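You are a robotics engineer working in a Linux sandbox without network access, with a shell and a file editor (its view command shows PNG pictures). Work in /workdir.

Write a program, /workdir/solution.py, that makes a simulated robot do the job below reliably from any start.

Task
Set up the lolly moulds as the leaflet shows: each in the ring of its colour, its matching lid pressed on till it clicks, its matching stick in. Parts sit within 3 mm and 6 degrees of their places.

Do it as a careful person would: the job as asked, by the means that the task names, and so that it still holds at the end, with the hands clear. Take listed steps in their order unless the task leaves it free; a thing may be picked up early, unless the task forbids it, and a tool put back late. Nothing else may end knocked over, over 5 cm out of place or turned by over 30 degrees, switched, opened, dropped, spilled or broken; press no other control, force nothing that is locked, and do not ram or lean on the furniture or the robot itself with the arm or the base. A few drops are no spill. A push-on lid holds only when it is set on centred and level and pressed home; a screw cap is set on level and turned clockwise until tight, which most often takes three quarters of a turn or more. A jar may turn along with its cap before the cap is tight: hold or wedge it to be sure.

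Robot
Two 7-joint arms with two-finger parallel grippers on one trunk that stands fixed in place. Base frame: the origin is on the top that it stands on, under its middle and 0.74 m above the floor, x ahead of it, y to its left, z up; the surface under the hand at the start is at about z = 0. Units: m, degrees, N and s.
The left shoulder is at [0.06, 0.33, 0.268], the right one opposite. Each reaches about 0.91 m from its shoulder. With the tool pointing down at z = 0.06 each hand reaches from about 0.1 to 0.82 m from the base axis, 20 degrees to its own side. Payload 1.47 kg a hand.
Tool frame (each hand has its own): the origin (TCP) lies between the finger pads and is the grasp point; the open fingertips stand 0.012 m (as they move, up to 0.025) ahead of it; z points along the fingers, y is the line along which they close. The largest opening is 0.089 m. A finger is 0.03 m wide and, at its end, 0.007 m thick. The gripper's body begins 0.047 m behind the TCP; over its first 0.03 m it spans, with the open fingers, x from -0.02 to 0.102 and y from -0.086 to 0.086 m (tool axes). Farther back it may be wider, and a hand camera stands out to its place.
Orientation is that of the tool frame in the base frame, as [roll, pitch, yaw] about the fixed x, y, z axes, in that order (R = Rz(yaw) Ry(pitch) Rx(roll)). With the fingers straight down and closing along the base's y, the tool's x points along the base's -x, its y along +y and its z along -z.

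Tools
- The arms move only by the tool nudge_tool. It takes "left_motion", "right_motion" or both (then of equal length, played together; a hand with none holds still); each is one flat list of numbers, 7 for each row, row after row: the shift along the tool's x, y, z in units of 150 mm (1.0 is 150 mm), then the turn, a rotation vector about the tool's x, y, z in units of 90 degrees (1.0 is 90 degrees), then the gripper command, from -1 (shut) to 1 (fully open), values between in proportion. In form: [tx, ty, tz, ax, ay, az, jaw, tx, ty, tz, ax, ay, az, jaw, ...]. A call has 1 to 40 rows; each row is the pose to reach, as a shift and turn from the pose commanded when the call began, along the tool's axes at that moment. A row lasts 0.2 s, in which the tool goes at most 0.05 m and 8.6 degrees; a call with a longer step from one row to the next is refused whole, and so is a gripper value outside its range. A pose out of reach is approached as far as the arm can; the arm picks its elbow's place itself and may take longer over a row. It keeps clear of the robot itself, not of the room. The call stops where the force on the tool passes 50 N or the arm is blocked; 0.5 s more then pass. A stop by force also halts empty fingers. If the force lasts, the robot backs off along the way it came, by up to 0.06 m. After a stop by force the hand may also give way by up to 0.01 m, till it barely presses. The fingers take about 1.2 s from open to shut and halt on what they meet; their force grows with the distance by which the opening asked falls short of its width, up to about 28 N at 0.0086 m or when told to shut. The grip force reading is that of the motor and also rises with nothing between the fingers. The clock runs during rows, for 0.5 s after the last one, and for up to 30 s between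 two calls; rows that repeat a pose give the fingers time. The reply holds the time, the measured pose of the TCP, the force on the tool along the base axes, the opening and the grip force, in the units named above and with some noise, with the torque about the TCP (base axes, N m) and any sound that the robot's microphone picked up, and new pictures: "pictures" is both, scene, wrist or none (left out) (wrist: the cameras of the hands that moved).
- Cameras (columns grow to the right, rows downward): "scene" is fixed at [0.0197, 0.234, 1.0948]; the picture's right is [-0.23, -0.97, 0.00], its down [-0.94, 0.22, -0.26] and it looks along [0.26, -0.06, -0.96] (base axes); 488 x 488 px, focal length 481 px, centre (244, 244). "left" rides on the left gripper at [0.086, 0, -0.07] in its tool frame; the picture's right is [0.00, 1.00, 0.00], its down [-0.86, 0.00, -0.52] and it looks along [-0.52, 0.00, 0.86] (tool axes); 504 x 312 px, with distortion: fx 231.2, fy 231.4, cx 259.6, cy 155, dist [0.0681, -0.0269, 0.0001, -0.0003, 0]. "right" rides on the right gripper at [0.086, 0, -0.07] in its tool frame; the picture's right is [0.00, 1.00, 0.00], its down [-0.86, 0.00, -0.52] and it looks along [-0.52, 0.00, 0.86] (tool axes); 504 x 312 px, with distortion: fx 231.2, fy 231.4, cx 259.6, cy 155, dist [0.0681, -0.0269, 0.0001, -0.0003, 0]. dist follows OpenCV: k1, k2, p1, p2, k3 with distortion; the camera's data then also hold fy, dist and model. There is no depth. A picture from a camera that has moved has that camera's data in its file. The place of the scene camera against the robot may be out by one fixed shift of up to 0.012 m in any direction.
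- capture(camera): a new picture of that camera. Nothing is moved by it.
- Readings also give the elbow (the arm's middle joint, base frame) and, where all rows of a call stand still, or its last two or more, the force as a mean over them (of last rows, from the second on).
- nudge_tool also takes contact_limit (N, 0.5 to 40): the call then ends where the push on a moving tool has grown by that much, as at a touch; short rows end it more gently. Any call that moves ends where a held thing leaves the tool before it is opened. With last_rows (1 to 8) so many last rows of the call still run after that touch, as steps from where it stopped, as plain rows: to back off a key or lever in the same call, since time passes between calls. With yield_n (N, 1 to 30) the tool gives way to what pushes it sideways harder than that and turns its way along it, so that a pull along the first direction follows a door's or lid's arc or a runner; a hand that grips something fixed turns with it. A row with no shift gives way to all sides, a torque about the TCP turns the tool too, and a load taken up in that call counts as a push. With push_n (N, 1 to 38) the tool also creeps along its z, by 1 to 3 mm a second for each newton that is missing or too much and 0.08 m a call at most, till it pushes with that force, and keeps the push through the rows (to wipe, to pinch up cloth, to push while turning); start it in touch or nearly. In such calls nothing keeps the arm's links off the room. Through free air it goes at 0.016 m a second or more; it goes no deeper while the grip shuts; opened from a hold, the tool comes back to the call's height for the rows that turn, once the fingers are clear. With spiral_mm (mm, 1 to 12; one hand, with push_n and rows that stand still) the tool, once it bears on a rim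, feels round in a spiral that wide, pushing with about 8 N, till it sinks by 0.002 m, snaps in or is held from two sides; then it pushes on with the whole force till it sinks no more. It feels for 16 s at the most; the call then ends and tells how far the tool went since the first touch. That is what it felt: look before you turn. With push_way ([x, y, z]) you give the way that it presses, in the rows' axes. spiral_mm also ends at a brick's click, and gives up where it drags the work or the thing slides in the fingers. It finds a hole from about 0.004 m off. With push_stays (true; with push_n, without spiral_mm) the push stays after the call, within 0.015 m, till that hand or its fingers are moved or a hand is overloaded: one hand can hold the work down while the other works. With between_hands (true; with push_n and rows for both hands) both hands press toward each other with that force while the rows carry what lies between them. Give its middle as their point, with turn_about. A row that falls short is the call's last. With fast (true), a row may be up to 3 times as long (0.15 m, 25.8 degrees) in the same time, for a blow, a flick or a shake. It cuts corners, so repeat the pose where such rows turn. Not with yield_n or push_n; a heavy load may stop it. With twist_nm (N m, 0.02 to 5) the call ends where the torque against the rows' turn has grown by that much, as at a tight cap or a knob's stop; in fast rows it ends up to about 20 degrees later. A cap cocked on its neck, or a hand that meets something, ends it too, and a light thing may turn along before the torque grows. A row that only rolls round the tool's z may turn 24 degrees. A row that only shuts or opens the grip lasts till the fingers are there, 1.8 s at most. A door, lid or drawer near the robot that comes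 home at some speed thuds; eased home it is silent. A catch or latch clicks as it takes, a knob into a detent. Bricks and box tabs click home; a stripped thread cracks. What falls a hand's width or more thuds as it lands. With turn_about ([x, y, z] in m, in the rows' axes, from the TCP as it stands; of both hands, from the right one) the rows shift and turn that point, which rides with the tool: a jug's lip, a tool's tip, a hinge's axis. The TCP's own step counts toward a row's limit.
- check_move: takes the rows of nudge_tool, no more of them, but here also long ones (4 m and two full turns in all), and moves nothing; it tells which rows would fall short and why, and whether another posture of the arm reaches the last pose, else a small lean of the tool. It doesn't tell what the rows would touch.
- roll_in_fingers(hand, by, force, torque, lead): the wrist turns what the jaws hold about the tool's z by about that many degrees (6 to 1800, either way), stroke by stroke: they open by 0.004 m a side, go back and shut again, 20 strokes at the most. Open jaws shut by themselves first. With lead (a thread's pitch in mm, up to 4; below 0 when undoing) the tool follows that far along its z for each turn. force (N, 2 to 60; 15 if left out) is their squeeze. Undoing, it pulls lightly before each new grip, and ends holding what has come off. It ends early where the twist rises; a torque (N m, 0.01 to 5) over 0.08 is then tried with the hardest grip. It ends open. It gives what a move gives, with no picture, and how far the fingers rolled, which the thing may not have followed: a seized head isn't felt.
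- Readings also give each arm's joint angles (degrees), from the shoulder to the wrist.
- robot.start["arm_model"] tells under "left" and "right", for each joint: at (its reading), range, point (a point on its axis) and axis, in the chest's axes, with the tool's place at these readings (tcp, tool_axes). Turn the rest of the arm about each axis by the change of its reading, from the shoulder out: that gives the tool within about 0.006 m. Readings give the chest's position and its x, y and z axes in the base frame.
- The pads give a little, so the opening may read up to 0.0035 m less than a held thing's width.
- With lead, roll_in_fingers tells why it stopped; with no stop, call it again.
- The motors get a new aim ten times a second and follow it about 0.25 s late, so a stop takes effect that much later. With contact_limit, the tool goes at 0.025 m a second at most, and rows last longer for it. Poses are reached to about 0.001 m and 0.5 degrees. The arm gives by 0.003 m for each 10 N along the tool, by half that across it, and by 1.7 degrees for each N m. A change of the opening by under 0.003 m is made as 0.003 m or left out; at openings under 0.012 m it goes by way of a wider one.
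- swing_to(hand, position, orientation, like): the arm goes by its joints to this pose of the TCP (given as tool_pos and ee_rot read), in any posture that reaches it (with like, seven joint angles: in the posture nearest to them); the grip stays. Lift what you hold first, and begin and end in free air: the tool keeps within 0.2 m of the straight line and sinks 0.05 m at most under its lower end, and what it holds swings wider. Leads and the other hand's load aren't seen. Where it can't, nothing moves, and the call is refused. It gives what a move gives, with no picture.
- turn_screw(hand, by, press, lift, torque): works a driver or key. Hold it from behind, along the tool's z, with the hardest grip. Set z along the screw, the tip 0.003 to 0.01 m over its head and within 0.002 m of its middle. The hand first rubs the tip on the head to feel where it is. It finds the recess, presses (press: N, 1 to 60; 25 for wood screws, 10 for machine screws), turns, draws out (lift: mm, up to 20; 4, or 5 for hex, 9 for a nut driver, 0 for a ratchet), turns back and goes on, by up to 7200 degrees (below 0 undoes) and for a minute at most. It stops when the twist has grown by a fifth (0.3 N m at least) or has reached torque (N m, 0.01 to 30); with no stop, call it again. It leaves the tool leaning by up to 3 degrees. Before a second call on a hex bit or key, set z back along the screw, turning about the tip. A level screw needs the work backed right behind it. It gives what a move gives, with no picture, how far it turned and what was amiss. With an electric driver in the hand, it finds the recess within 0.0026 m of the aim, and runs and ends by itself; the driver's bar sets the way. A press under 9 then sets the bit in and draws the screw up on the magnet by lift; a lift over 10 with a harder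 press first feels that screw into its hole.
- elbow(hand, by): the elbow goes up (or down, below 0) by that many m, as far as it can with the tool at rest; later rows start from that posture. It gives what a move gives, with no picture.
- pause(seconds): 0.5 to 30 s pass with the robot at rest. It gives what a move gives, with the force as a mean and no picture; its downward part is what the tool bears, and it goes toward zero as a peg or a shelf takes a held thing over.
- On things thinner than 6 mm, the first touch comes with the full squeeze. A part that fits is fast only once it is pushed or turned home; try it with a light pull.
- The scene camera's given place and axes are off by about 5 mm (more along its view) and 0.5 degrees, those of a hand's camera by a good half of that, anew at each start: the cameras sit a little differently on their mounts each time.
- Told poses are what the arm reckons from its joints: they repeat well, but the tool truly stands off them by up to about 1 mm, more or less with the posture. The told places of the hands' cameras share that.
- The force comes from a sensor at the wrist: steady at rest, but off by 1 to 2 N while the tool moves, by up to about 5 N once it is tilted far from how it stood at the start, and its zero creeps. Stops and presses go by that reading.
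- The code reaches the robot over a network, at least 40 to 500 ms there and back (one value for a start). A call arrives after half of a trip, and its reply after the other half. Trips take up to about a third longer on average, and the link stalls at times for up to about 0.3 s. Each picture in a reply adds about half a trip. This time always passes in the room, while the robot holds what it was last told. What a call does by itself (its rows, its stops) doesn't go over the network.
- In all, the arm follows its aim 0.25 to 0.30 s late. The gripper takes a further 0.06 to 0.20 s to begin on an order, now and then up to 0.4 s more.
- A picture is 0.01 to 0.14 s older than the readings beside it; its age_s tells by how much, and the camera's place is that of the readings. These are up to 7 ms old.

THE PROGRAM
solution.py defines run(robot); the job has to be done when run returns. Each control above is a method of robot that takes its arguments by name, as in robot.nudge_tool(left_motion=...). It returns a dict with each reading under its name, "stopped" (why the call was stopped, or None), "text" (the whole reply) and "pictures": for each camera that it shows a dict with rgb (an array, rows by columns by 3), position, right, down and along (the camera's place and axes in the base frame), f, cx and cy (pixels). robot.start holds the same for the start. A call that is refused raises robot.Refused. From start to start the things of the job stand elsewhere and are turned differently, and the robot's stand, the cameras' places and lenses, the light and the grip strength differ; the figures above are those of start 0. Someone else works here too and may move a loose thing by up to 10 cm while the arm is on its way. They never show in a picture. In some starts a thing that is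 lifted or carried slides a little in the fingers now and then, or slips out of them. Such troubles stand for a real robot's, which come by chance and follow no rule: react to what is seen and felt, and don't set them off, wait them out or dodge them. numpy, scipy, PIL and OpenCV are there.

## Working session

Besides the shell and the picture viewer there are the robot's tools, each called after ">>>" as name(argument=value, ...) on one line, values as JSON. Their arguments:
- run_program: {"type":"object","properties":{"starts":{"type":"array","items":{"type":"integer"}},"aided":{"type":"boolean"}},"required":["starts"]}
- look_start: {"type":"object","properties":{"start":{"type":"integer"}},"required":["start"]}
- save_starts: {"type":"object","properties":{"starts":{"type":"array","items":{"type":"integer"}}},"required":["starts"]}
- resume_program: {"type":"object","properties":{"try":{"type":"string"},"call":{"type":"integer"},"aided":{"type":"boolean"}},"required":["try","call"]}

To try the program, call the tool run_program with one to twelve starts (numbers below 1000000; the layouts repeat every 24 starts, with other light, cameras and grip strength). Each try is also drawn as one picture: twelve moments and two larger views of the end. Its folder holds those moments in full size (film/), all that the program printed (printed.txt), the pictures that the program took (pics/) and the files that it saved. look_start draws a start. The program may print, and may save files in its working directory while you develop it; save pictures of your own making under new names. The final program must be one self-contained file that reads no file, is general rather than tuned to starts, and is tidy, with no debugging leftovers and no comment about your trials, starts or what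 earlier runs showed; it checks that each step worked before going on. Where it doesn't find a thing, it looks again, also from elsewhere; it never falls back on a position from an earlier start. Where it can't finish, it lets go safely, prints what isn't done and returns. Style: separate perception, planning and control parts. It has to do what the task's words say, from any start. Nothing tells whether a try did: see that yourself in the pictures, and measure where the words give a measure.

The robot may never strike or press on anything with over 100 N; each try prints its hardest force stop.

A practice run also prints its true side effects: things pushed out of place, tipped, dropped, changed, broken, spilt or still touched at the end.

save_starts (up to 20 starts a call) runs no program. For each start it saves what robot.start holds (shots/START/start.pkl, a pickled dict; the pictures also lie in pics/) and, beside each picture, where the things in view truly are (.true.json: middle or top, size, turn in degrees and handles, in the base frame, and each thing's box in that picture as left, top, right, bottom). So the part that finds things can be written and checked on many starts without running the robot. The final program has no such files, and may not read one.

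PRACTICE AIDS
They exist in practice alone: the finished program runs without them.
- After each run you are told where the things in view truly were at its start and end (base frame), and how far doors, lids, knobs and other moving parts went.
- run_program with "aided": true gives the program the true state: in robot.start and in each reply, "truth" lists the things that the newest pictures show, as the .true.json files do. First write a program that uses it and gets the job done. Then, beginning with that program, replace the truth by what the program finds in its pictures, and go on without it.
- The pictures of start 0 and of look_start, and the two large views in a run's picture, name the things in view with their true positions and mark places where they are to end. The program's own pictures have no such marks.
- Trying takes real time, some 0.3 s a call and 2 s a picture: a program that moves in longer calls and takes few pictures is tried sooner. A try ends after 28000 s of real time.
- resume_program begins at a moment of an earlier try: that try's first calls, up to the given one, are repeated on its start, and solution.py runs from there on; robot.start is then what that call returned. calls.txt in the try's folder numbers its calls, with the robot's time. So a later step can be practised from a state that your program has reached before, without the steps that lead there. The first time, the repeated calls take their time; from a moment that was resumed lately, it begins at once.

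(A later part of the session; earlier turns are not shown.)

```bash
cd /workdir; ls; cat build.sh; cat src/10_model.py
```

```text
__pycache__
build.sh
dev
pics
runs
shots
solution.py
src
start0
#!/bin/bash
cd /workdir
cat src/[0-9]*.py > dev/core.py
if [ "$1" = final ]; then grep -v '# DEV$' dev/core.py > solution.py; else cat dev/core.py dev/rec_tail.py > solution.py; fi
python3 -m py_compile solution.py
"""Sets up the lolly mould set: moulds into their rings, lids pressed on, sticks in.

The file has five parts: the model of the things and the robot, perception, planning, control,
and the job that ties them together. Lengths are in m; angles are in radians unless named degrees.
"""
import heapq
from collections import namedtuple
from dataclasses import dataclass, field

import cv2
import numpy as np
from scipy.spatial.transform import Rotation

# ======================================================================================
# Model: the things, the room and the robot
# ======================================================================================

UP = np.array([0.0, 0.0, 1.0])
HANDS = ("left", "right")
HUES = {"red": 2, "orange": 25, "yellow": 48, "green": 130, "blue": 215, "purple": 275}
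COLOURS = tuple(HUES)

# A shape is a solid of revolution: convex pieces, each a list of (height over the foot, radius).
Shape = namedtuple("Shape", "name pieces")
MOULD = Shape("mould", (((0.0, 0.015), (0.075, 0.021)),))
LID = Shape("lid", (((0.0, 0.024), (0.014, 0.024)), ((0.014, 0.008), (0.024, 0.008))))
STICK = Shape("stick", (((0.0, 0.001), (0.005, 0.003), (0.066, 0.003)),
                        ((0.066, 0.010), (0.069, 0.010)),
                        ((0.069, 0.0065), (0.096, 0.0065), (0.099, 0.004))))
STICK_HEAD = Shape("stick", STICK.pieces[1:])
RING = Shape("ring", (((0.0, 0.029),),))
STEPS = (MOULD, LID, STICK)

RING_HOLE = 0.021
RING_PITCH = 0.068
STAND_SIZE = np.array([0.212, 0.144, 0.041])
HOLDER_SIZE = np.array([0.244, 0.060, 0.080])
HOLDER_RAIL = 0.034
LEAFLET_SIZE = np.array([0.193, 0.42, 0.265])
LEAFLET_LEAN = 0.5
REST_HEIGHT = {"mould": 0.0, "lid": 0.0, "stick": 0.014, "ring": STAND_SIZE[2]}
SEAT_HEIGHT = {"mould": 0.006, "lid": 0.071, "stick": 0.029}

UPPER_ARM = np.array([0.0525, 0.0, 0.293])
FOREARM = np.array([-0.0775, 0.0, 0.3426])
WRIST = np.array([-0.076, 0.0, 0.2468])
TOOL_AT_ZERO = np.diag([-1.0, -1.0, 1.0])
FULL_OPENING = 0.089

# Capsules (link, end, end, radius) of the right arm at zero angles, from its shoulder.
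LINK_CAPSULES = (
    (0, (0, 0, -0.25), (0, 0, -0.05), 0.048), (1, (0, 0, 0), (0, 0.05, 0), 0.052),
    (2, (0, 0.082, 0), (0, 0.082, 0.11), 0.050), (2, (0, 0.04, 0.12), (0, 0, 0.12), 0.050),
    (2, (0, 0, 0.16), (0, 0, 0.20), 0.048), (3, (0.015, 0.012, 0.24), (0.0525, 0.012, 0.293), 0.048),
    (4, (0.0525, -0.03, 0.293), (0.0525, -0.076, 0.293), 0.049),
    (4, (0.015, -0.076, 0.335), (-0.025, -0.076, 0.38), 0.047),
    (4, (-0.025, -0.04, 0.385), (-0.025, 0, 0.39), 0.045), (4, (-0.025, 0, 0.44), (-0.025, 0, 0.49), 0.043),
    (5, (-0.025, -0.025, 0.53), (-0.025, -0.06, 0.57), 0.038),
    (5, (-0.025, -0.06, 0.60), (-0.025, -0.06, 0.636), 0.038),
    (6, (-0.025, 0, 0.636), (-0.101, 0, 0.636), 0.044), (6, (-0.101, 0, 0.67), (-0.101, 0, 0.71), 0.042))
MAST_CAPSULES = (((0, 0, 0.02), (0, 0, 0.05), 0.052), ((0, 0, 0.11), (-0.25, 0, 0.85), 0.022))
MAST_PLATE = (np.array([-0.025, 0.0, 0.104]), np.array([0.098, 0.026, 0.011]))


def unit(vector):
    return vector / np.linalg.norm(vector, axis=-1, keepdims=True)


def turn(vector):
    """The rotation matrix of a rotation vector."""
    return Rotation.from_rotvec(vector).as_matrix()


def about(axis, angles):
    """Rotation matrices about the y axis (1) or the z axis (2) for an array of angles."""
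    angles = np.asarray(angles, float)
    i, j = (axis + 1) % 3, (axis + 2) % 3
    matrices = np.zeros(angles.shape + (3, 3))
    matrices[..., axis, axis] = 1
    matrices[..., i, i] = matrices[..., j, j] = np.cos(angles)
    matrices[..., j, i] = np.sin(angles)
    matrices[..., i, j] = -np.sin(angles)
    return matrices


def shortest_turn(start, end):
    """The least rotation that takes one unit vector to another."""
    cross = np.cross(start, end)
    sine = np.linalg.norm(cross)
    if sine < 1e-9:
        return np.eye(3) if start @ end > 0 else turn(np.pi * unit(np.cross(start, [0.6, 0.8, 0.1])))
    return turn(cross / sine * np.arctan2(sine, start @ end))


def angle_between(a, b):
    return float(np.arccos(np.clip(a @ b, -1, 1)))


def beads(start, end, spacing):
    """Points from start to end, at most the spacing apart."""
    start, end = np.array(start, float), np.array(end, float)
    return np.linspace(start, end, int(np.ceil(np.linalg.norm(end - start) / spacing)) + 1)


def fingertip_reach(opening):
    """How far the fingertips stand ahead of the TCP: the fingers swing on 55 mm links."""
    return np.sqrt(0.055 ** 2 - (opening / 2 - 0.009) ** 2) - 0.0297


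@dataclass
class Pose:
    position: np.ndarray
    axes: np.ndarray

    def shifted(self, shift):
        return Pose(self.position + shift, self.axes)

    def inverse(self):
        return Pose(-self.axes.T @ self.position, self.axes.T)


@dataclass
class Body:
    """A round coloured thing: the middle of its foot and the way of its axis."""
    shape: Shape
    colour: str
    foot: np.ndarray
    axis: np.ndarray = field(default_factory=UP.copy)

    @property
    def key(self):
        return self.shape.name, self.colour

    @property
    def height(self):
        return self.shape.pieces[-1][-1][0]

    @property
    def middle(self):
        return self.at((self.shape.pieces[0][0][0] + self.height) / 2)

    def at(self, height):
        return self.foot + height * self.axis

    def carried(self, pose):
        """The body as seen from outside a frame with that pose."""
        return Body(self.shape, self.colour, pose.position + pose.axes @ self.foot, pose.axes @ self.axis)

    def placed(self, foot, axis=UP):
        return Body(self.shape, self.colour, np.array(foot, float), np.array(axis, float))

    def rims(self, count=40):
        """Points on the circles that bound each convex piece."""
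        angles = np.linspace(0, 2 * np.pi, count, endpoint=False)
        circle = np.column_stack([np.cos(angles), np.sin(angles)]) @ shortest_turn(UP, self.axis)[:, :2].T
        return [np.vstack([self.at(height) + radius * circle for height, radius in piece])
                for piece in self.shape.pieces]

    def spheres(self):
        """Small spheres (x, y, z, radius) that cover the body's surface."""
        points = [beads(a, b, 0.015) for rim in self.rims(8) for a, b in zip(rim[:8], rim[-8:])]
        return np.column_stack([np.vstack(points), np.full(sum(map(len, points)), 0.002)])


@dataclass
class World:
    """What is known of the room. Parts and rings are bodies in the base frame."""
    parts: dict = field(default_factory=dict)
    rings: dict = field(default_factory=dict)
    slots: dict = field(default_factory=dict)
    seated: set = field(default_factory=set)
    wall: float = -0.46
    leaflet: tuple = (0.53, -1.0, 1.0)

    def seat(self, shape, colour):
        """The part where it belongs: in its ring, or on the part of the step before."""
        below = (STEPS[STEPS.index(shape) - 1].name, colour)
        base = self.parts[below] if below in self.seated and shape is not MOULD else self.rings[colour]
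        return Body(shape, colour, np.append(base.foot[:2], SEAT_HEIGHT[shape.name]))


def row_frame(points):
    """The middle of some points on the table, and axes with x along their longest way."""
    points = np.array(points)[:, :2]
    way = np.linalg.svd(points - points.mean(0))[2][0]
    return Pose(np.append(points.mean(0), 0.0), about(2, np.arctan2(way[1], way[0])))


def hand_spheres(opening):
    """Spheres (x, y, z, radius) in the tool frame that cover the gripper and its camera."""
    tip, half = fingertip_reach(opening), opening / 2
    side = [(x, half + 0.004 + back / 12, tip - 0.004 - back, 0.0045 + back / 12)
            for x in (-0.011, 0, 0.011) for back in (0, 0.012, 0.024)]
    side += [(x, half + out, tip - back, 0.012)
             for x in (-0.007, 0.007) for out, back in ((0.011, 0.045), (0.027, 0.062))]
    side += [(0, half / 2 + 0.033, -0.062, 0.018), (0, 0.04, -0.09, 0.022),
             (0, 0.018, -0.077, 0.030), (0, 0.014, -0.11, 0.039)]
    middle = [(0, 0, -0.15, 0.042), (0.086, 0, -0.073, 0.025), (0.058, 0, -0.1, 0.015), (-0.04, 0, -0.165, 0.013)]
    return np.vstack([side, np.array(side) * [1, -1, 1, 1], middle])


class Arm:
    """The kinematics of one arm, for arrays of postures. The left arm mirrors the right one."""

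    def __init__(self, hand, model, chest):
        self.side = 1.0 if hand == "right" else -1.0
        self.signs = np.array([self.side, 1] * 3 + [self.side])
        self.shoulder = np.array(chest) + model["point"][0]
        self.low, self.high = np.radians(model["range"]).T
        spheres = [(link, *point * [1, self.side, 1], radius)
                   for link, a, b, radius in LINK_CAPSULES for point in beads(a, b, 0.045)]
        self.links = np.array([sphere[0] for sphere in spheres])
        self.centres = np.array([sphere[1:4] for sphere in spheres])
        self.radii = np.array([sphere[4] for sphere in spheres])
        wrist = UPPER_ARM + FOREARM
        self.pivots = np.array([[0, 0, 0]] * 3 + [UPPER_ARM, wrist, wrist, wrist + WRIST])

    def frames(self, postures):
        """Each link's rotation and shift from its place at zero angles."""
        axes = [np.tile(np.eye(3), (len(postures), 1, 1))]
        shifts = [np.tile(self.shoulder, (len(postures), 1))]
        for joint, pivot in enumerate(self.pivots):
            axes.append(axes[-1] @ about(1 if joint % 2 else 2, postures[:, joint] * self.signs[joint]))
            shifts.append(shifts[-1] + (axes[-2] - axes[-1]) @ pivot)
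        return np.stack(axes, 1), np.stack(shifts, 1)

    def tools(self, postures):
        axes, shifts = self.frames(postures)
        return axes[:, 7] @ self.pivots[6] + shifts[:, 7], axes[:, 7] @ TOOL_AT_ZERO

    def tool(self, posture):
        positions, axes = self.tools(posture[None])
        return Pose(positions[0], axes[0])

    def link_centres(self, postures):
        axes, shifts = self.frames(postures)
        return np.einsum("nsij,sj->nsi", axes[:, self.links], self.centres) + shifts[:, self.links]

    def spheres(self, posture, opening):
        """Spheres (x, y, z, radius) that cover the arm and its hand."""
        tool, hand = self.tool(posture), hand_spheres(opening)
        hand[:, :3] = tool.position + hand[:, :3] @ tool.axes.T
        return np.vstack([np.column_stack([self.link_centres(posture[None])[0], self.radii]), hand])

    def room_in_joints(self, postures):
        return np.minimum(postures - self.low, self.high - postures).min(-1)

    def solutions(self, positions, axes):
        """Postures within the joint ranges for some tool poses, and the pose that each belongs to.

        With the last joint fixed, the wrist's middle is known and the rest follows in closed form.
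        """
        last = np.radians(np.arange(-168, 169, 4.0))
        owner = np.repeat(np.arange(len(positions)), len(last))
        q7 = np.tile(last, len(positions))
        hand = axes[owner] @ TOOL_AT_ZERO @ about(2, -q7)
        wrist = positions[owner] - hand @ WRIST - self.shoulder
        upper, fore = np.linalg.norm(UPPER_ARM), np.linalg.norm(FOREARM)
        bend = ((wrist ** 2).sum(1) - upper ** 2 - fore ** 2) / (2 * upper * fore)
        q4 = np.arccos(np.clip(bend, -1, 1)) + angle_between(UPPER_ARM / upper, FOREARM / fore)
        from_forearm = about(1, -q4) @ UPPER_ARM + FOREARM
        from_hand = np.einsum("nji,nj->ni", hand, wrist)
        lean = from_forearm[:, 2] / np.hypot(from_hand[:, 0], from_hand[:, 2])
        exists = (np.abs(bend) < 0.985) & (np.abs(lean) < 1)
        postures = []
        for flip in (1, -1):
            q6 = flip * np.arccos(np.clip(lean, -1, 1)) - np.arctan2(from_hand[:, 0], from_hand[:, 2])
            seen = np.einsum("nij,nj->ni", about(1, q6), from_hand)
            q5 = np.arctan2(0, from_forearm[:, 0]) - np.arctan2(seen[:, 1], seen[:, 0])
            top = hand @ about(1, -q6) @ about(2, -q5) @ about(1, -q4)
            for back in (1, -1):
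                q1 = np.arctan2(back * top[:, 1, 2], back * top[:, 0, 2])
                q2 = back * np.arccos(np.clip(top[:, 2, 2], -1, 1))
                q3 = np.arctan2(back * top[:, 2, 1], -back * top[:, 2, 0])
                postures.append(np.column_stack([q1, q2, q3, q4, q5, q6, q7]))
        postures = np.vstack(postures) * self.signs
        postures = (postures - self.low) % (2 * np.pi) + self.low
        good = np.tile(exists, 4) & (self.room_in_joints(postures) > np.radians(4))
        return postures[good], np.tile(owner, 4)[good]

    def follow(self, postures, positions, axes, rounds=3):
        """The postures that the least joint motion leads to near tool poses, and how far they miss."""
        for _ in range(rounds):
            links, shifts = self.frames(postures)
            pivots = np.einsum("njab,jb->nja", links[:, 1:], self.pivots) + shifts[:, 1:]
            ways = np.stack([links[:, j + 1, :, 1 if j % 2 else 2] * self.signs[j] for j in range(7)], 1)
            jacobian = np.concatenate([np.cross(ways, pivots[:, 6:] - pivots), ways], 2)
            off = Rotation.from_matrix(axes @ (links[:, 7] @ TOOL_AT_ZERO).transpose(0, 2, 1)).as_rotvec()
            error = np.hstack([positions - pivots[:, 6], off])
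            normal = jacobian.transpose(0, 2, 1) @ jacobian + 1e-5 * np.eye(6)
            step = (jacobian @ np.linalg.solve(normal, error[..., None]))[..., 0]
            postures = postures + step / np.maximum(1, np.abs(step).max(1, keepdims=True) / 0.4)
        return postures, np.linalg.norm(self.tools(postures)[0] - positions, axis=1)


def mast_spheres():
    return np.array([(*point, radius) for a, b, radius in MAST_CAPSULES for point in beads(a, b, 0.025)])
```

```bash
cd /workdir; cat src/20_perception.py
```

```text
# ======================================================================================
# Perception: finding the things in the hand cameras' pictures
# ======================================================================================

TABLE_TINT = np.array([1.06, 1.01, 0.93])
# For each colour: how far the hue may lie under and over its own, and the least saturation.
COLOUR_LIMITS = {"red": (22, 11, 0.42), "orange": (11, 11, 0.64), "yellow": (11, 20, 0.55),
                 "green": (40, 40, 0.33), "blue": (25, 25, 0.42), "purple": (28, 35, 0.30)}
ON_TABLE = np.array([[1, 0, 0, 0, 0, 0], [0, 1, 0, 0, 0, 0]]) * 0.02
TURNING_ON_TABLE = np.vstack([ON_TABLE, [0, 0, 0, 0, 0, 0.2]])

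Edges = namedtuple("Edges", "points pulls misses expected")
Fit = namedtuple("Fit", "bodies support count")


class Camera:
    """What is learnt about a hand camera: its colour cast and how it truly sits on its mount."""

    def __init__(self, picture):
        pixels = picture["rgb"][:180].reshape(-1, 3).astype(float)
        bright = pixels.max(1)
        plain = pixels[(pixels.min(1) > 0.66 * bright) & (bright > 70)]
        table = np.median(plain, 0) if len(plain) > 1000 else TABLE_TINT
        self.gains = TABLE_TINT * table.mean() / table
        self.shift = np.zeros(3)
        self.twist = np.zeros(3)
        self.calibrated = False


class View:
    """One picture, sorted into the six colours, with the places that the robot hides."""

    def __init__(self, picture, camera, tool, opening, robot_spheres):
        self.camera, self.tool = camera, tool
        self.told_position = np.array(picture["position"], float)
        self.told_axes = Rotation.from_matrix(
            np.column_stack([picture["right"], picture["down"], picture["along"]])).as_matrix()
        self.focal = np.array([picture["f"], picture.get("fy", picture["f"])])
        self.centre = np.array([picture["cx"], picture["cy"]])
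        self.distortion = np.array(picture.get("dist", np.zeros(5)), float)
        self.size = np.array(picture["rgb"].shape[1::-1])
        self.recalibrate()
        self.rgb = cv2.GaussianBlur((picture["rgb"] * camera.gains).astype(np.float32), (0, 0), 0.7)
        self.masks = colour_masks(self.rgb)
        self.hidden = self._hidden(opening, robot_spheres)

    def recalibrate(self):
        self.position = self.told_position + self.told_axes @ self.camera.shift
        self.axes = self.told_axes @ turn(self.camera.twist)

    def project(self, points):
        local = (points - self.position) @ self.axes
        flat = local[..., :2] / np.maximum(local[..., 2:], 1e-3)
        x, y = flat[..., 0], flat[..., 1]
        k1, k2, p1, p2, k3 = self.distortion
        r2 = np.minimum(x * x + y * y, 2.2)
        tangential = np.stack([2 * p1 * x * y + p2 * (r2 + 2 * x * x), p1 * (r2 + 2 * y * y) + 2 * p2 * x * y], -1)
        bent = flat * (1 + r2 * (k1 + r2 * (k2 + r2 * k3)))[..., None] + np.clip(tangential, -0.01, 0.01)
        return np.clip(bent * self.focal + self.centre, -4000, 4000)

    def at_height(self, pixel, height):
        """The point at that height which a pixel shows, or None if it looks too flat or upward."""
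        matrix = np.array([[self.focal[0], 0, self.centre[0]], [0, self.focal[1], self.centre[1]], [0, 0, 1]])
        flat = cv2.undistortPoints(np.array([[pixel]], float), matrix, self.distortion)[0, 0]
        ray = unit(self.axes @ np.append(flat, 1))
        if ray[2] > -0.25 or height > self.position[2] - 0.03:
            return None
        return self.position + ray * (height - self.position[2]) / ray[2]

    def faces(self, point):
        return (point - self.position) @ self.axes[:, 2] > 0.04

    def sample(self, image, pixels):
        pixels = np.atleast_3d(pixels.T).T.astype(np.float32)
        return cv2.remap(image, pixels[..., 0], pixels[..., 1], cv2.INTER_LINEAR, borderMode=cv2.BORDER_REPLICATE)

    def shows(self, pixels, hidden=None):
        """Which pixels lie in the picture and are not hidden."""
        hidden = self.hidden if hidden is None else hidden
        inside = ((pixels > 3) & (pixels < self.size - 4)).all(-1)
        whole = np.clip(np.round(pixels).astype(int), 0, self.size - 1)
        return inside & (hidden[whole[..., 1], whole[..., 0]] == 0)

    def paint(self, canvas, points, value=1, grow=0):
        """Fills the convex outline of some points."""
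        hull = cv2.convexHull(np.round(self.project(points) * 16).astype(np.int32))
        cv2.fillConvexPoly(canvas, hull, value, cv2.LINE_8, 4)
        if grow:
            cv2.polylines(canvas, [hull], True, value, 2 * grow, cv2.LINE_8, 4)

    def silhouette(self, body):
        canvas = np.zeros_like(self.hidden)
        for rim in body.rims(24):
            self.paint(canvas, rim)
        if body.shape is RING:
            self.paint(canvas, body.foot + (body.rims(24)[0] - body.foot) * RING_HOLE / RING.pieces[0][0][1], 0)
        return canvas

    def hidden_by(self, bodies):
        canvas = self.hidden.copy()
        for body in bodies:
            if self.faces(body.middle):
                for rim in body.rims(16):
                    self.paint(canvas, rim, grow=3)
        return canvas

    def _hidden(self, opening, robot_spheres):
        canvas = np.zeros(self.size[::-1], np.uint8)
        tip, half = fingertip_reach(opening), opening / 2
        outline = ((0, 0.008), (0.03, 0.013), (0.042, 0.024), (0.06, 0.04), (0.075, 0.042))
        for side in (1, -1):
            for pair in zip(outline, outline[1:]):
                corners = np.array([(x, side * (half + y), tip - back)
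                                    for back, thick in pair for x in (-0.016, 0.016) for y in (0, thick)])
                self.paint(canvas, self.tool.position + corners @ self.tool.axes.T,
                           grow=3 if self.camera.calibrated else 12)
        ball = unit(np.array([p for p in np.ndindex(3, 3, 3) if p != (1, 1, 1)]) - 1.0)
        for *centre, radius in robot_spheres:
            if (centre - self.position) @ self.axes[:, 2] > radius + 0.01:
                self.paint(canvas, centre + 1.1 * radius * ball)
        return canvas


def colour_masks(rgb):
    hue, saturation, value = cv2.split(cv2.cvtColor(rgb / 255, cv2.COLOR_RGB2HSV))
    masks = {}
    for colour, (under, over, least) in COLOUR_LIMITS.items():
        off = (hue - HUES[colour] + 180) % 360 - 180
        masks[colour] = ((off > -under) & (off < over) & (saturation > least)
                         & (saturation * value > 0.05)).astype(np.uint8)
    return masks


def outline(view, body):
    """Points on the body's silhouette, about two pixels apart, with their outward normals."""
    rims = body.rims()
    flats = [view.project(rim).astype(np.float32) for rim in rims]
    hulls = [cv2.convexHull(flat, returnPoints=False)[:, 0] for flat in flats]
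    points, normals = [], []
    for piece, (rim, flat, hull) in enumerate(zip(rims, flats, hulls)):
        loop = np.append(hull, hull[0])
        sides = np.diff(flat[loop], axis=0)
        along = np.append(0, np.cumsum(np.linalg.norm(sides, axis=1) + 1e-6))
        marks = np.arange(0, along[-1], max(2.0, along[-1] / 160))
        spots = np.column_stack([np.interp(marks, along, rim[loop, k]) for k in range(3)])
        side = sides[np.searchsorted(along, marks, side="right") - 1]
        outward = unit(side[:, ::-1] * [1, -1] + 1e-9)
        pixels = view.project(spots)
        outward *= np.sign(((pixels - flat[hull].mean(0)) * outward).sum(1))[:, None]
        free = np.ones(len(spots), bool)
        for other in set(range(len(rims))) - {piece}:
            free &= [cv2.pointPolygonTest(flats[other][hulls[other]], tuple(pixel), True) < -1.5 for pixel in pixels]
        points.append(spots[free])
        normals.append(outward[free])
    return np.vstack(points), np.vstack(normals)


def trace(view, body, reach, hidden):
    """Looks up to `reach` pixels across the body's expected outline for the edge of its colour.

    Gives the outline's points with an edge, how a shift of each moves its pixel across the outline,
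    the edges' distances in pixels, and the number of points that should have been in sight.
    """
    nothing = Edges(np.zeros((0, 3)), np.zeros((0, 3)), np.zeros(0), 0)
    if not view.faces(body.middle):
        return nothing
    points, normals = outline(view, body)
    pixels = view.project(points)
    seen = view.shows(pixels, hidden) & view.shows(pixels + 2 * normals, hidden)
    if not seen.any():
        return nothing
    points, normals, pixels = points[seen], normals[seen], pixels[seen]
    steps = np.arange(-reach - 3, reach + 3.1, 0.5)
    member = view.sample(view.masks[body.colour].astype(np.float32),
                         pixels[:, None] + steps[:, None] * normals[:, None])
    sums = np.cumsum(member, 1)
    falls = (2 * sums[:, 6:-6] - sums[:, :-12] - sums[:, 12:]) / 6
    offsets = steps[6:-6] + 0.25
    best = np.argmax(falls - 0.15 * np.abs(offsets) / reach, 1)
    coarse = offsets[best]
    near = np.arange(-2.5, 2.6, 0.5)
    colours = view.sample(view.rgb, pixels[:, None] + (coarse[:, None] + near)[..., None] * normals[:, None])
    chroma = colours - colours.mean(2, keepdims=True)
    contrast = chroma[:, :2].mean(1) - chroma[:, -2:].mean(1)
    slope = -np.diff(np.einsum("nsc,nc->ns", chroma, contrast), axis=1)
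    weights = np.maximum(slope - 0.4 * slope.max(1, keepdims=True), 0) + 1e-9
    misses = coarse + weights @ (near[:-1] + 0.25) / weights.sum(1)
    good = ((falls[np.arange(len(best)), best] > 0.5) & (np.linalg.norm(contrast, axis=1) > 7)
            & view.shows(pixels + misses[:, None] * normals, hidden))
    moved = view.project(points[:, None] + 1e-5 * np.eye(3)) - pixels[:, None]
    pulls = np.einsum("nkp,np->nk", moved, normals) / 1e-5
    return Edges(points[good], pulls[good], misses[good], len(points))


def robust_step(design, misses, so_far, scale):
    """Solves design @ step = misses, with outliers faded out and unit priors on so_far + step."""
    step = np.zeros(design.shape[1])
    for _ in range(6):
        weighted = design.T / (1 + ((misses - design @ step) / scale) ** 2) / 0.7 ** 2
        step = np.linalg.solve(weighted @ design + np.eye(len(step)), weighted @ misses - so_far)
    return step


def twist_rows(edges, pivot):
    return np.hstack([edges.pulls, np.cross(edges.points - pivot, edges.pulls)])


def twisted(bodies, twist, pivot):
    axes = turn(twist[3:])
    return [body.carried(Pose(pivot + twist[:3] - axes @ pivot, axes)) for body in bodies]


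def refine(views, bodies, freedoms, reaches=(8, 4, 2), covers=(), pivot=None):
    """Moves bodies, as one, so that their outlines fit the pictures.

    Each row of freedoms is a shift and a turn about the pivot, of the size that is likely.
    Covers are bodies whose place in the picture is left out. The support is the share of the
    outline in sight that has an edge on it.
    """
    pivot = np.mean([body.middle for body in bodies], 0) if pivot is None else pivot
    hidden = [view.hidden_by(covers) for view in views]
    amounts = np.zeros(len(freedoms) + 1)
    fitted, support, count = bodies, 0.0, 0
    for reach in reaches:
        found = [trace(view, body, reach, mask) for view, mask in zip(views, hidden) for body in fitted]
        edges = Edges(*(np.concatenate(column) for column in list(zip(*found))[:3]), sum(e.expected for e in found))
        if len(edges.misses) < 8:
            return Fit(bodies, 0.0, 0)
        swell = np.full(len(edges.misses), 0.15)
        design = np.column_stack([twist_rows(edges, pivot + amounts[:-1] @ freedoms[:, :3]) @ freedoms.T, swell])
        misses = edges.misses - swell * amounts[-1]
        step = robust_step(design, misses, amounts, reach / 4)
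        amounts += step
        fitted = twisted(bodies, amounts[:-1] @ freedoms, pivot)
        count = int((np.abs(misses - design @ step) < 1.0).sum())
        support = count / edges.expected
    return Fit(fitted, support, count)


def calibrate(camera, views, rings):
    """Finds how the camera sits on its mount from pictures of the stand at several turns of the hand."""
    spread = np.array([0.004] * 3 + [0.008] * 3)
    pivot = np.mean([ring.foot for ring in rings], 0)
    for reach in (10, 6, 3, 2, 2):
        design, misses = [], []
        for view in views:
            for ring in rings:
                edges = trace(view, ring, reach, view.hidden)
                mount = -(twist_rows(edges, view.position).reshape(-1, 3) @ view.told_axes).reshape(-1, 6)
                design.append(np.column_stack([mount * spread, twist_rows(edges, pivot) @ TURNING_ON_TABLE.T,
                                               np.full(len(mount), 0.3)]))
                misses.append(edges.misses)
        design, misses = np.vstack(design), np.concatenate(misses)
        so_far = np.concatenate([np.append(camera.shift, camera.twist) / spread, np.zeros(4)])
        step = robust_step(design, misses, so_far, reach / 4)
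        camera.shift, camera.twist = np.split((so_far + step)[:6] * spread, 2)
        rings = twisted(rings, step[6:9] @ TURNING_ON_TABLE, pivot)
        for view in views:
            view.recalibrate()
    good = np.abs(misses - design @ step) < 0.7
    camera.calibrated = good.sum() > 300 and good.mean() > 0.8
    return rings


def blobs(view, colour):
    """The patches of one colour, each as a mask with its middle."""
    mask = cv2.morphologyEx(view.masks[colour], cv2.MORPH_OPEN, np.ones((2, 2), np.uint8))
    count, labels, stats, middles = cv2.connectedComponentsWithStats(mask)
    return [(labels == k, middles[k]) for k in range(1, count) if stats[k, cv2.CC_STAT_AREA] >= 30]


def match_blob(view, blob, middle, body):
    """Slides a body over the table until its silhouette lies on a patch; gives it with their overlap."""
    height = body.middle[2]
    target = view.at_height(middle, height)
    if target is None:
        return body, 0.0
    body = body.placed(body.foot + target - body.middle, body.axis)
    sight = view.hidden == 0
    for _ in range(3):
        shown = view.silhouette(body) & sight
        moments = cv2.moments(shown, True)
        if not 0.4 < blob.sum() / (moments["m00"] + 1) < 2.0:
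            return body, 0.0
        now = view.at_height(np.array([moments["m10"], moments["m01"]]) / moments["m00"], height)
        if now is None:
            return body, 0.0
        body = body.placed(body.foot + target - now, body.axis)
    shown = (view.silhouette(body) > 0) & sight
    in_sight = view.shows(view.project(np.vstack(body.rims(12)))).mean()
    return body, (shown & blob).sum() / (shown | blob).sum() * min(1.0, 0.4 + 0.75 * in_sight)


def resting(shape, colour):
    """The part as it stands before the job, somewhere on the table, as far as it can be seen."""
    return Body(STICK_HEAD if shape is STICK else shape, colour, REST_HEIGHT[shape.name] * UP)


def colour_share(view, body, covers=()):
    """The share of the body's silhouette that has its colour, or None if it is mostly out of sight."""
    if not view.faces(body.middle):
        return None
    hidden = view.hidden_by(covers)
    if view.shows(view.project(np.vstack(body.rims(12))), hidden).mean() < 0.7:
        return None
    shown = (view.silhouette(body) > 0) & (hidden == 0)
    return view.masks[body.colour][shown].mean() if shown.sum() > 20 else None


def find(views, models):
    """Where one of the models (poses of one thing) is borne out best by all the pictures, or None."""
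    sightings = []
    for index, view in enumerate(views):
        for blob, middle in blobs(view, models[0].colour):
            for model in models:
                body, overlap = match_blob(view, blob, middle, model)
                if overlap > 0.55 and -0.08 < body.middle[0] < 0.75:
                    sightings.append((overlap, index, body))
    best, most = None, 0.2
    for _, _, body in sightings:
        evidence = 0.0
        for index, view in enumerate(views):
            overlaps = [overlap for overlap, where, other in sightings if where == index
                        and np.linalg.norm(other.middle - body.middle) < 0.015 and other.axis @ body.axis > 0.9]
            if overlaps:
                evidence += max(overlaps) - 0.55
            else:
                share = colour_share(view, body)
                evidence -= 0.12 if share is not None and share < 0.3 else 0.0
        if evidence > most:
            best, most = body, evidence
    return best


def stand_rings(sighted):
    """Snaps six sighted rings to the stand's grid; None if they do not form it."""
    if any(ring is None for ring in sighted):
        return None
    frame = row_frame([ring.foot for ring in sighted])
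    local = (np.array([ring.foot for ring in sighted]) - frame.position) @ frame.axes
    grid = np.column_stack([np.round(local[:, 0] / RING_PITCH) * RING_PITCH,
                            np.sign(local[:, 1]) * RING_PITCH / 2, np.full(len(local), STAND_SIZE[2])])
    if np.abs(grid - local).max() > 0.012 or len(set(map(tuple, grid))) < len(sighted):
        return None
    return [ring.placed(frame.position + frame.axes @ spot) for ring, spot in zip(sighted, grid)]
```

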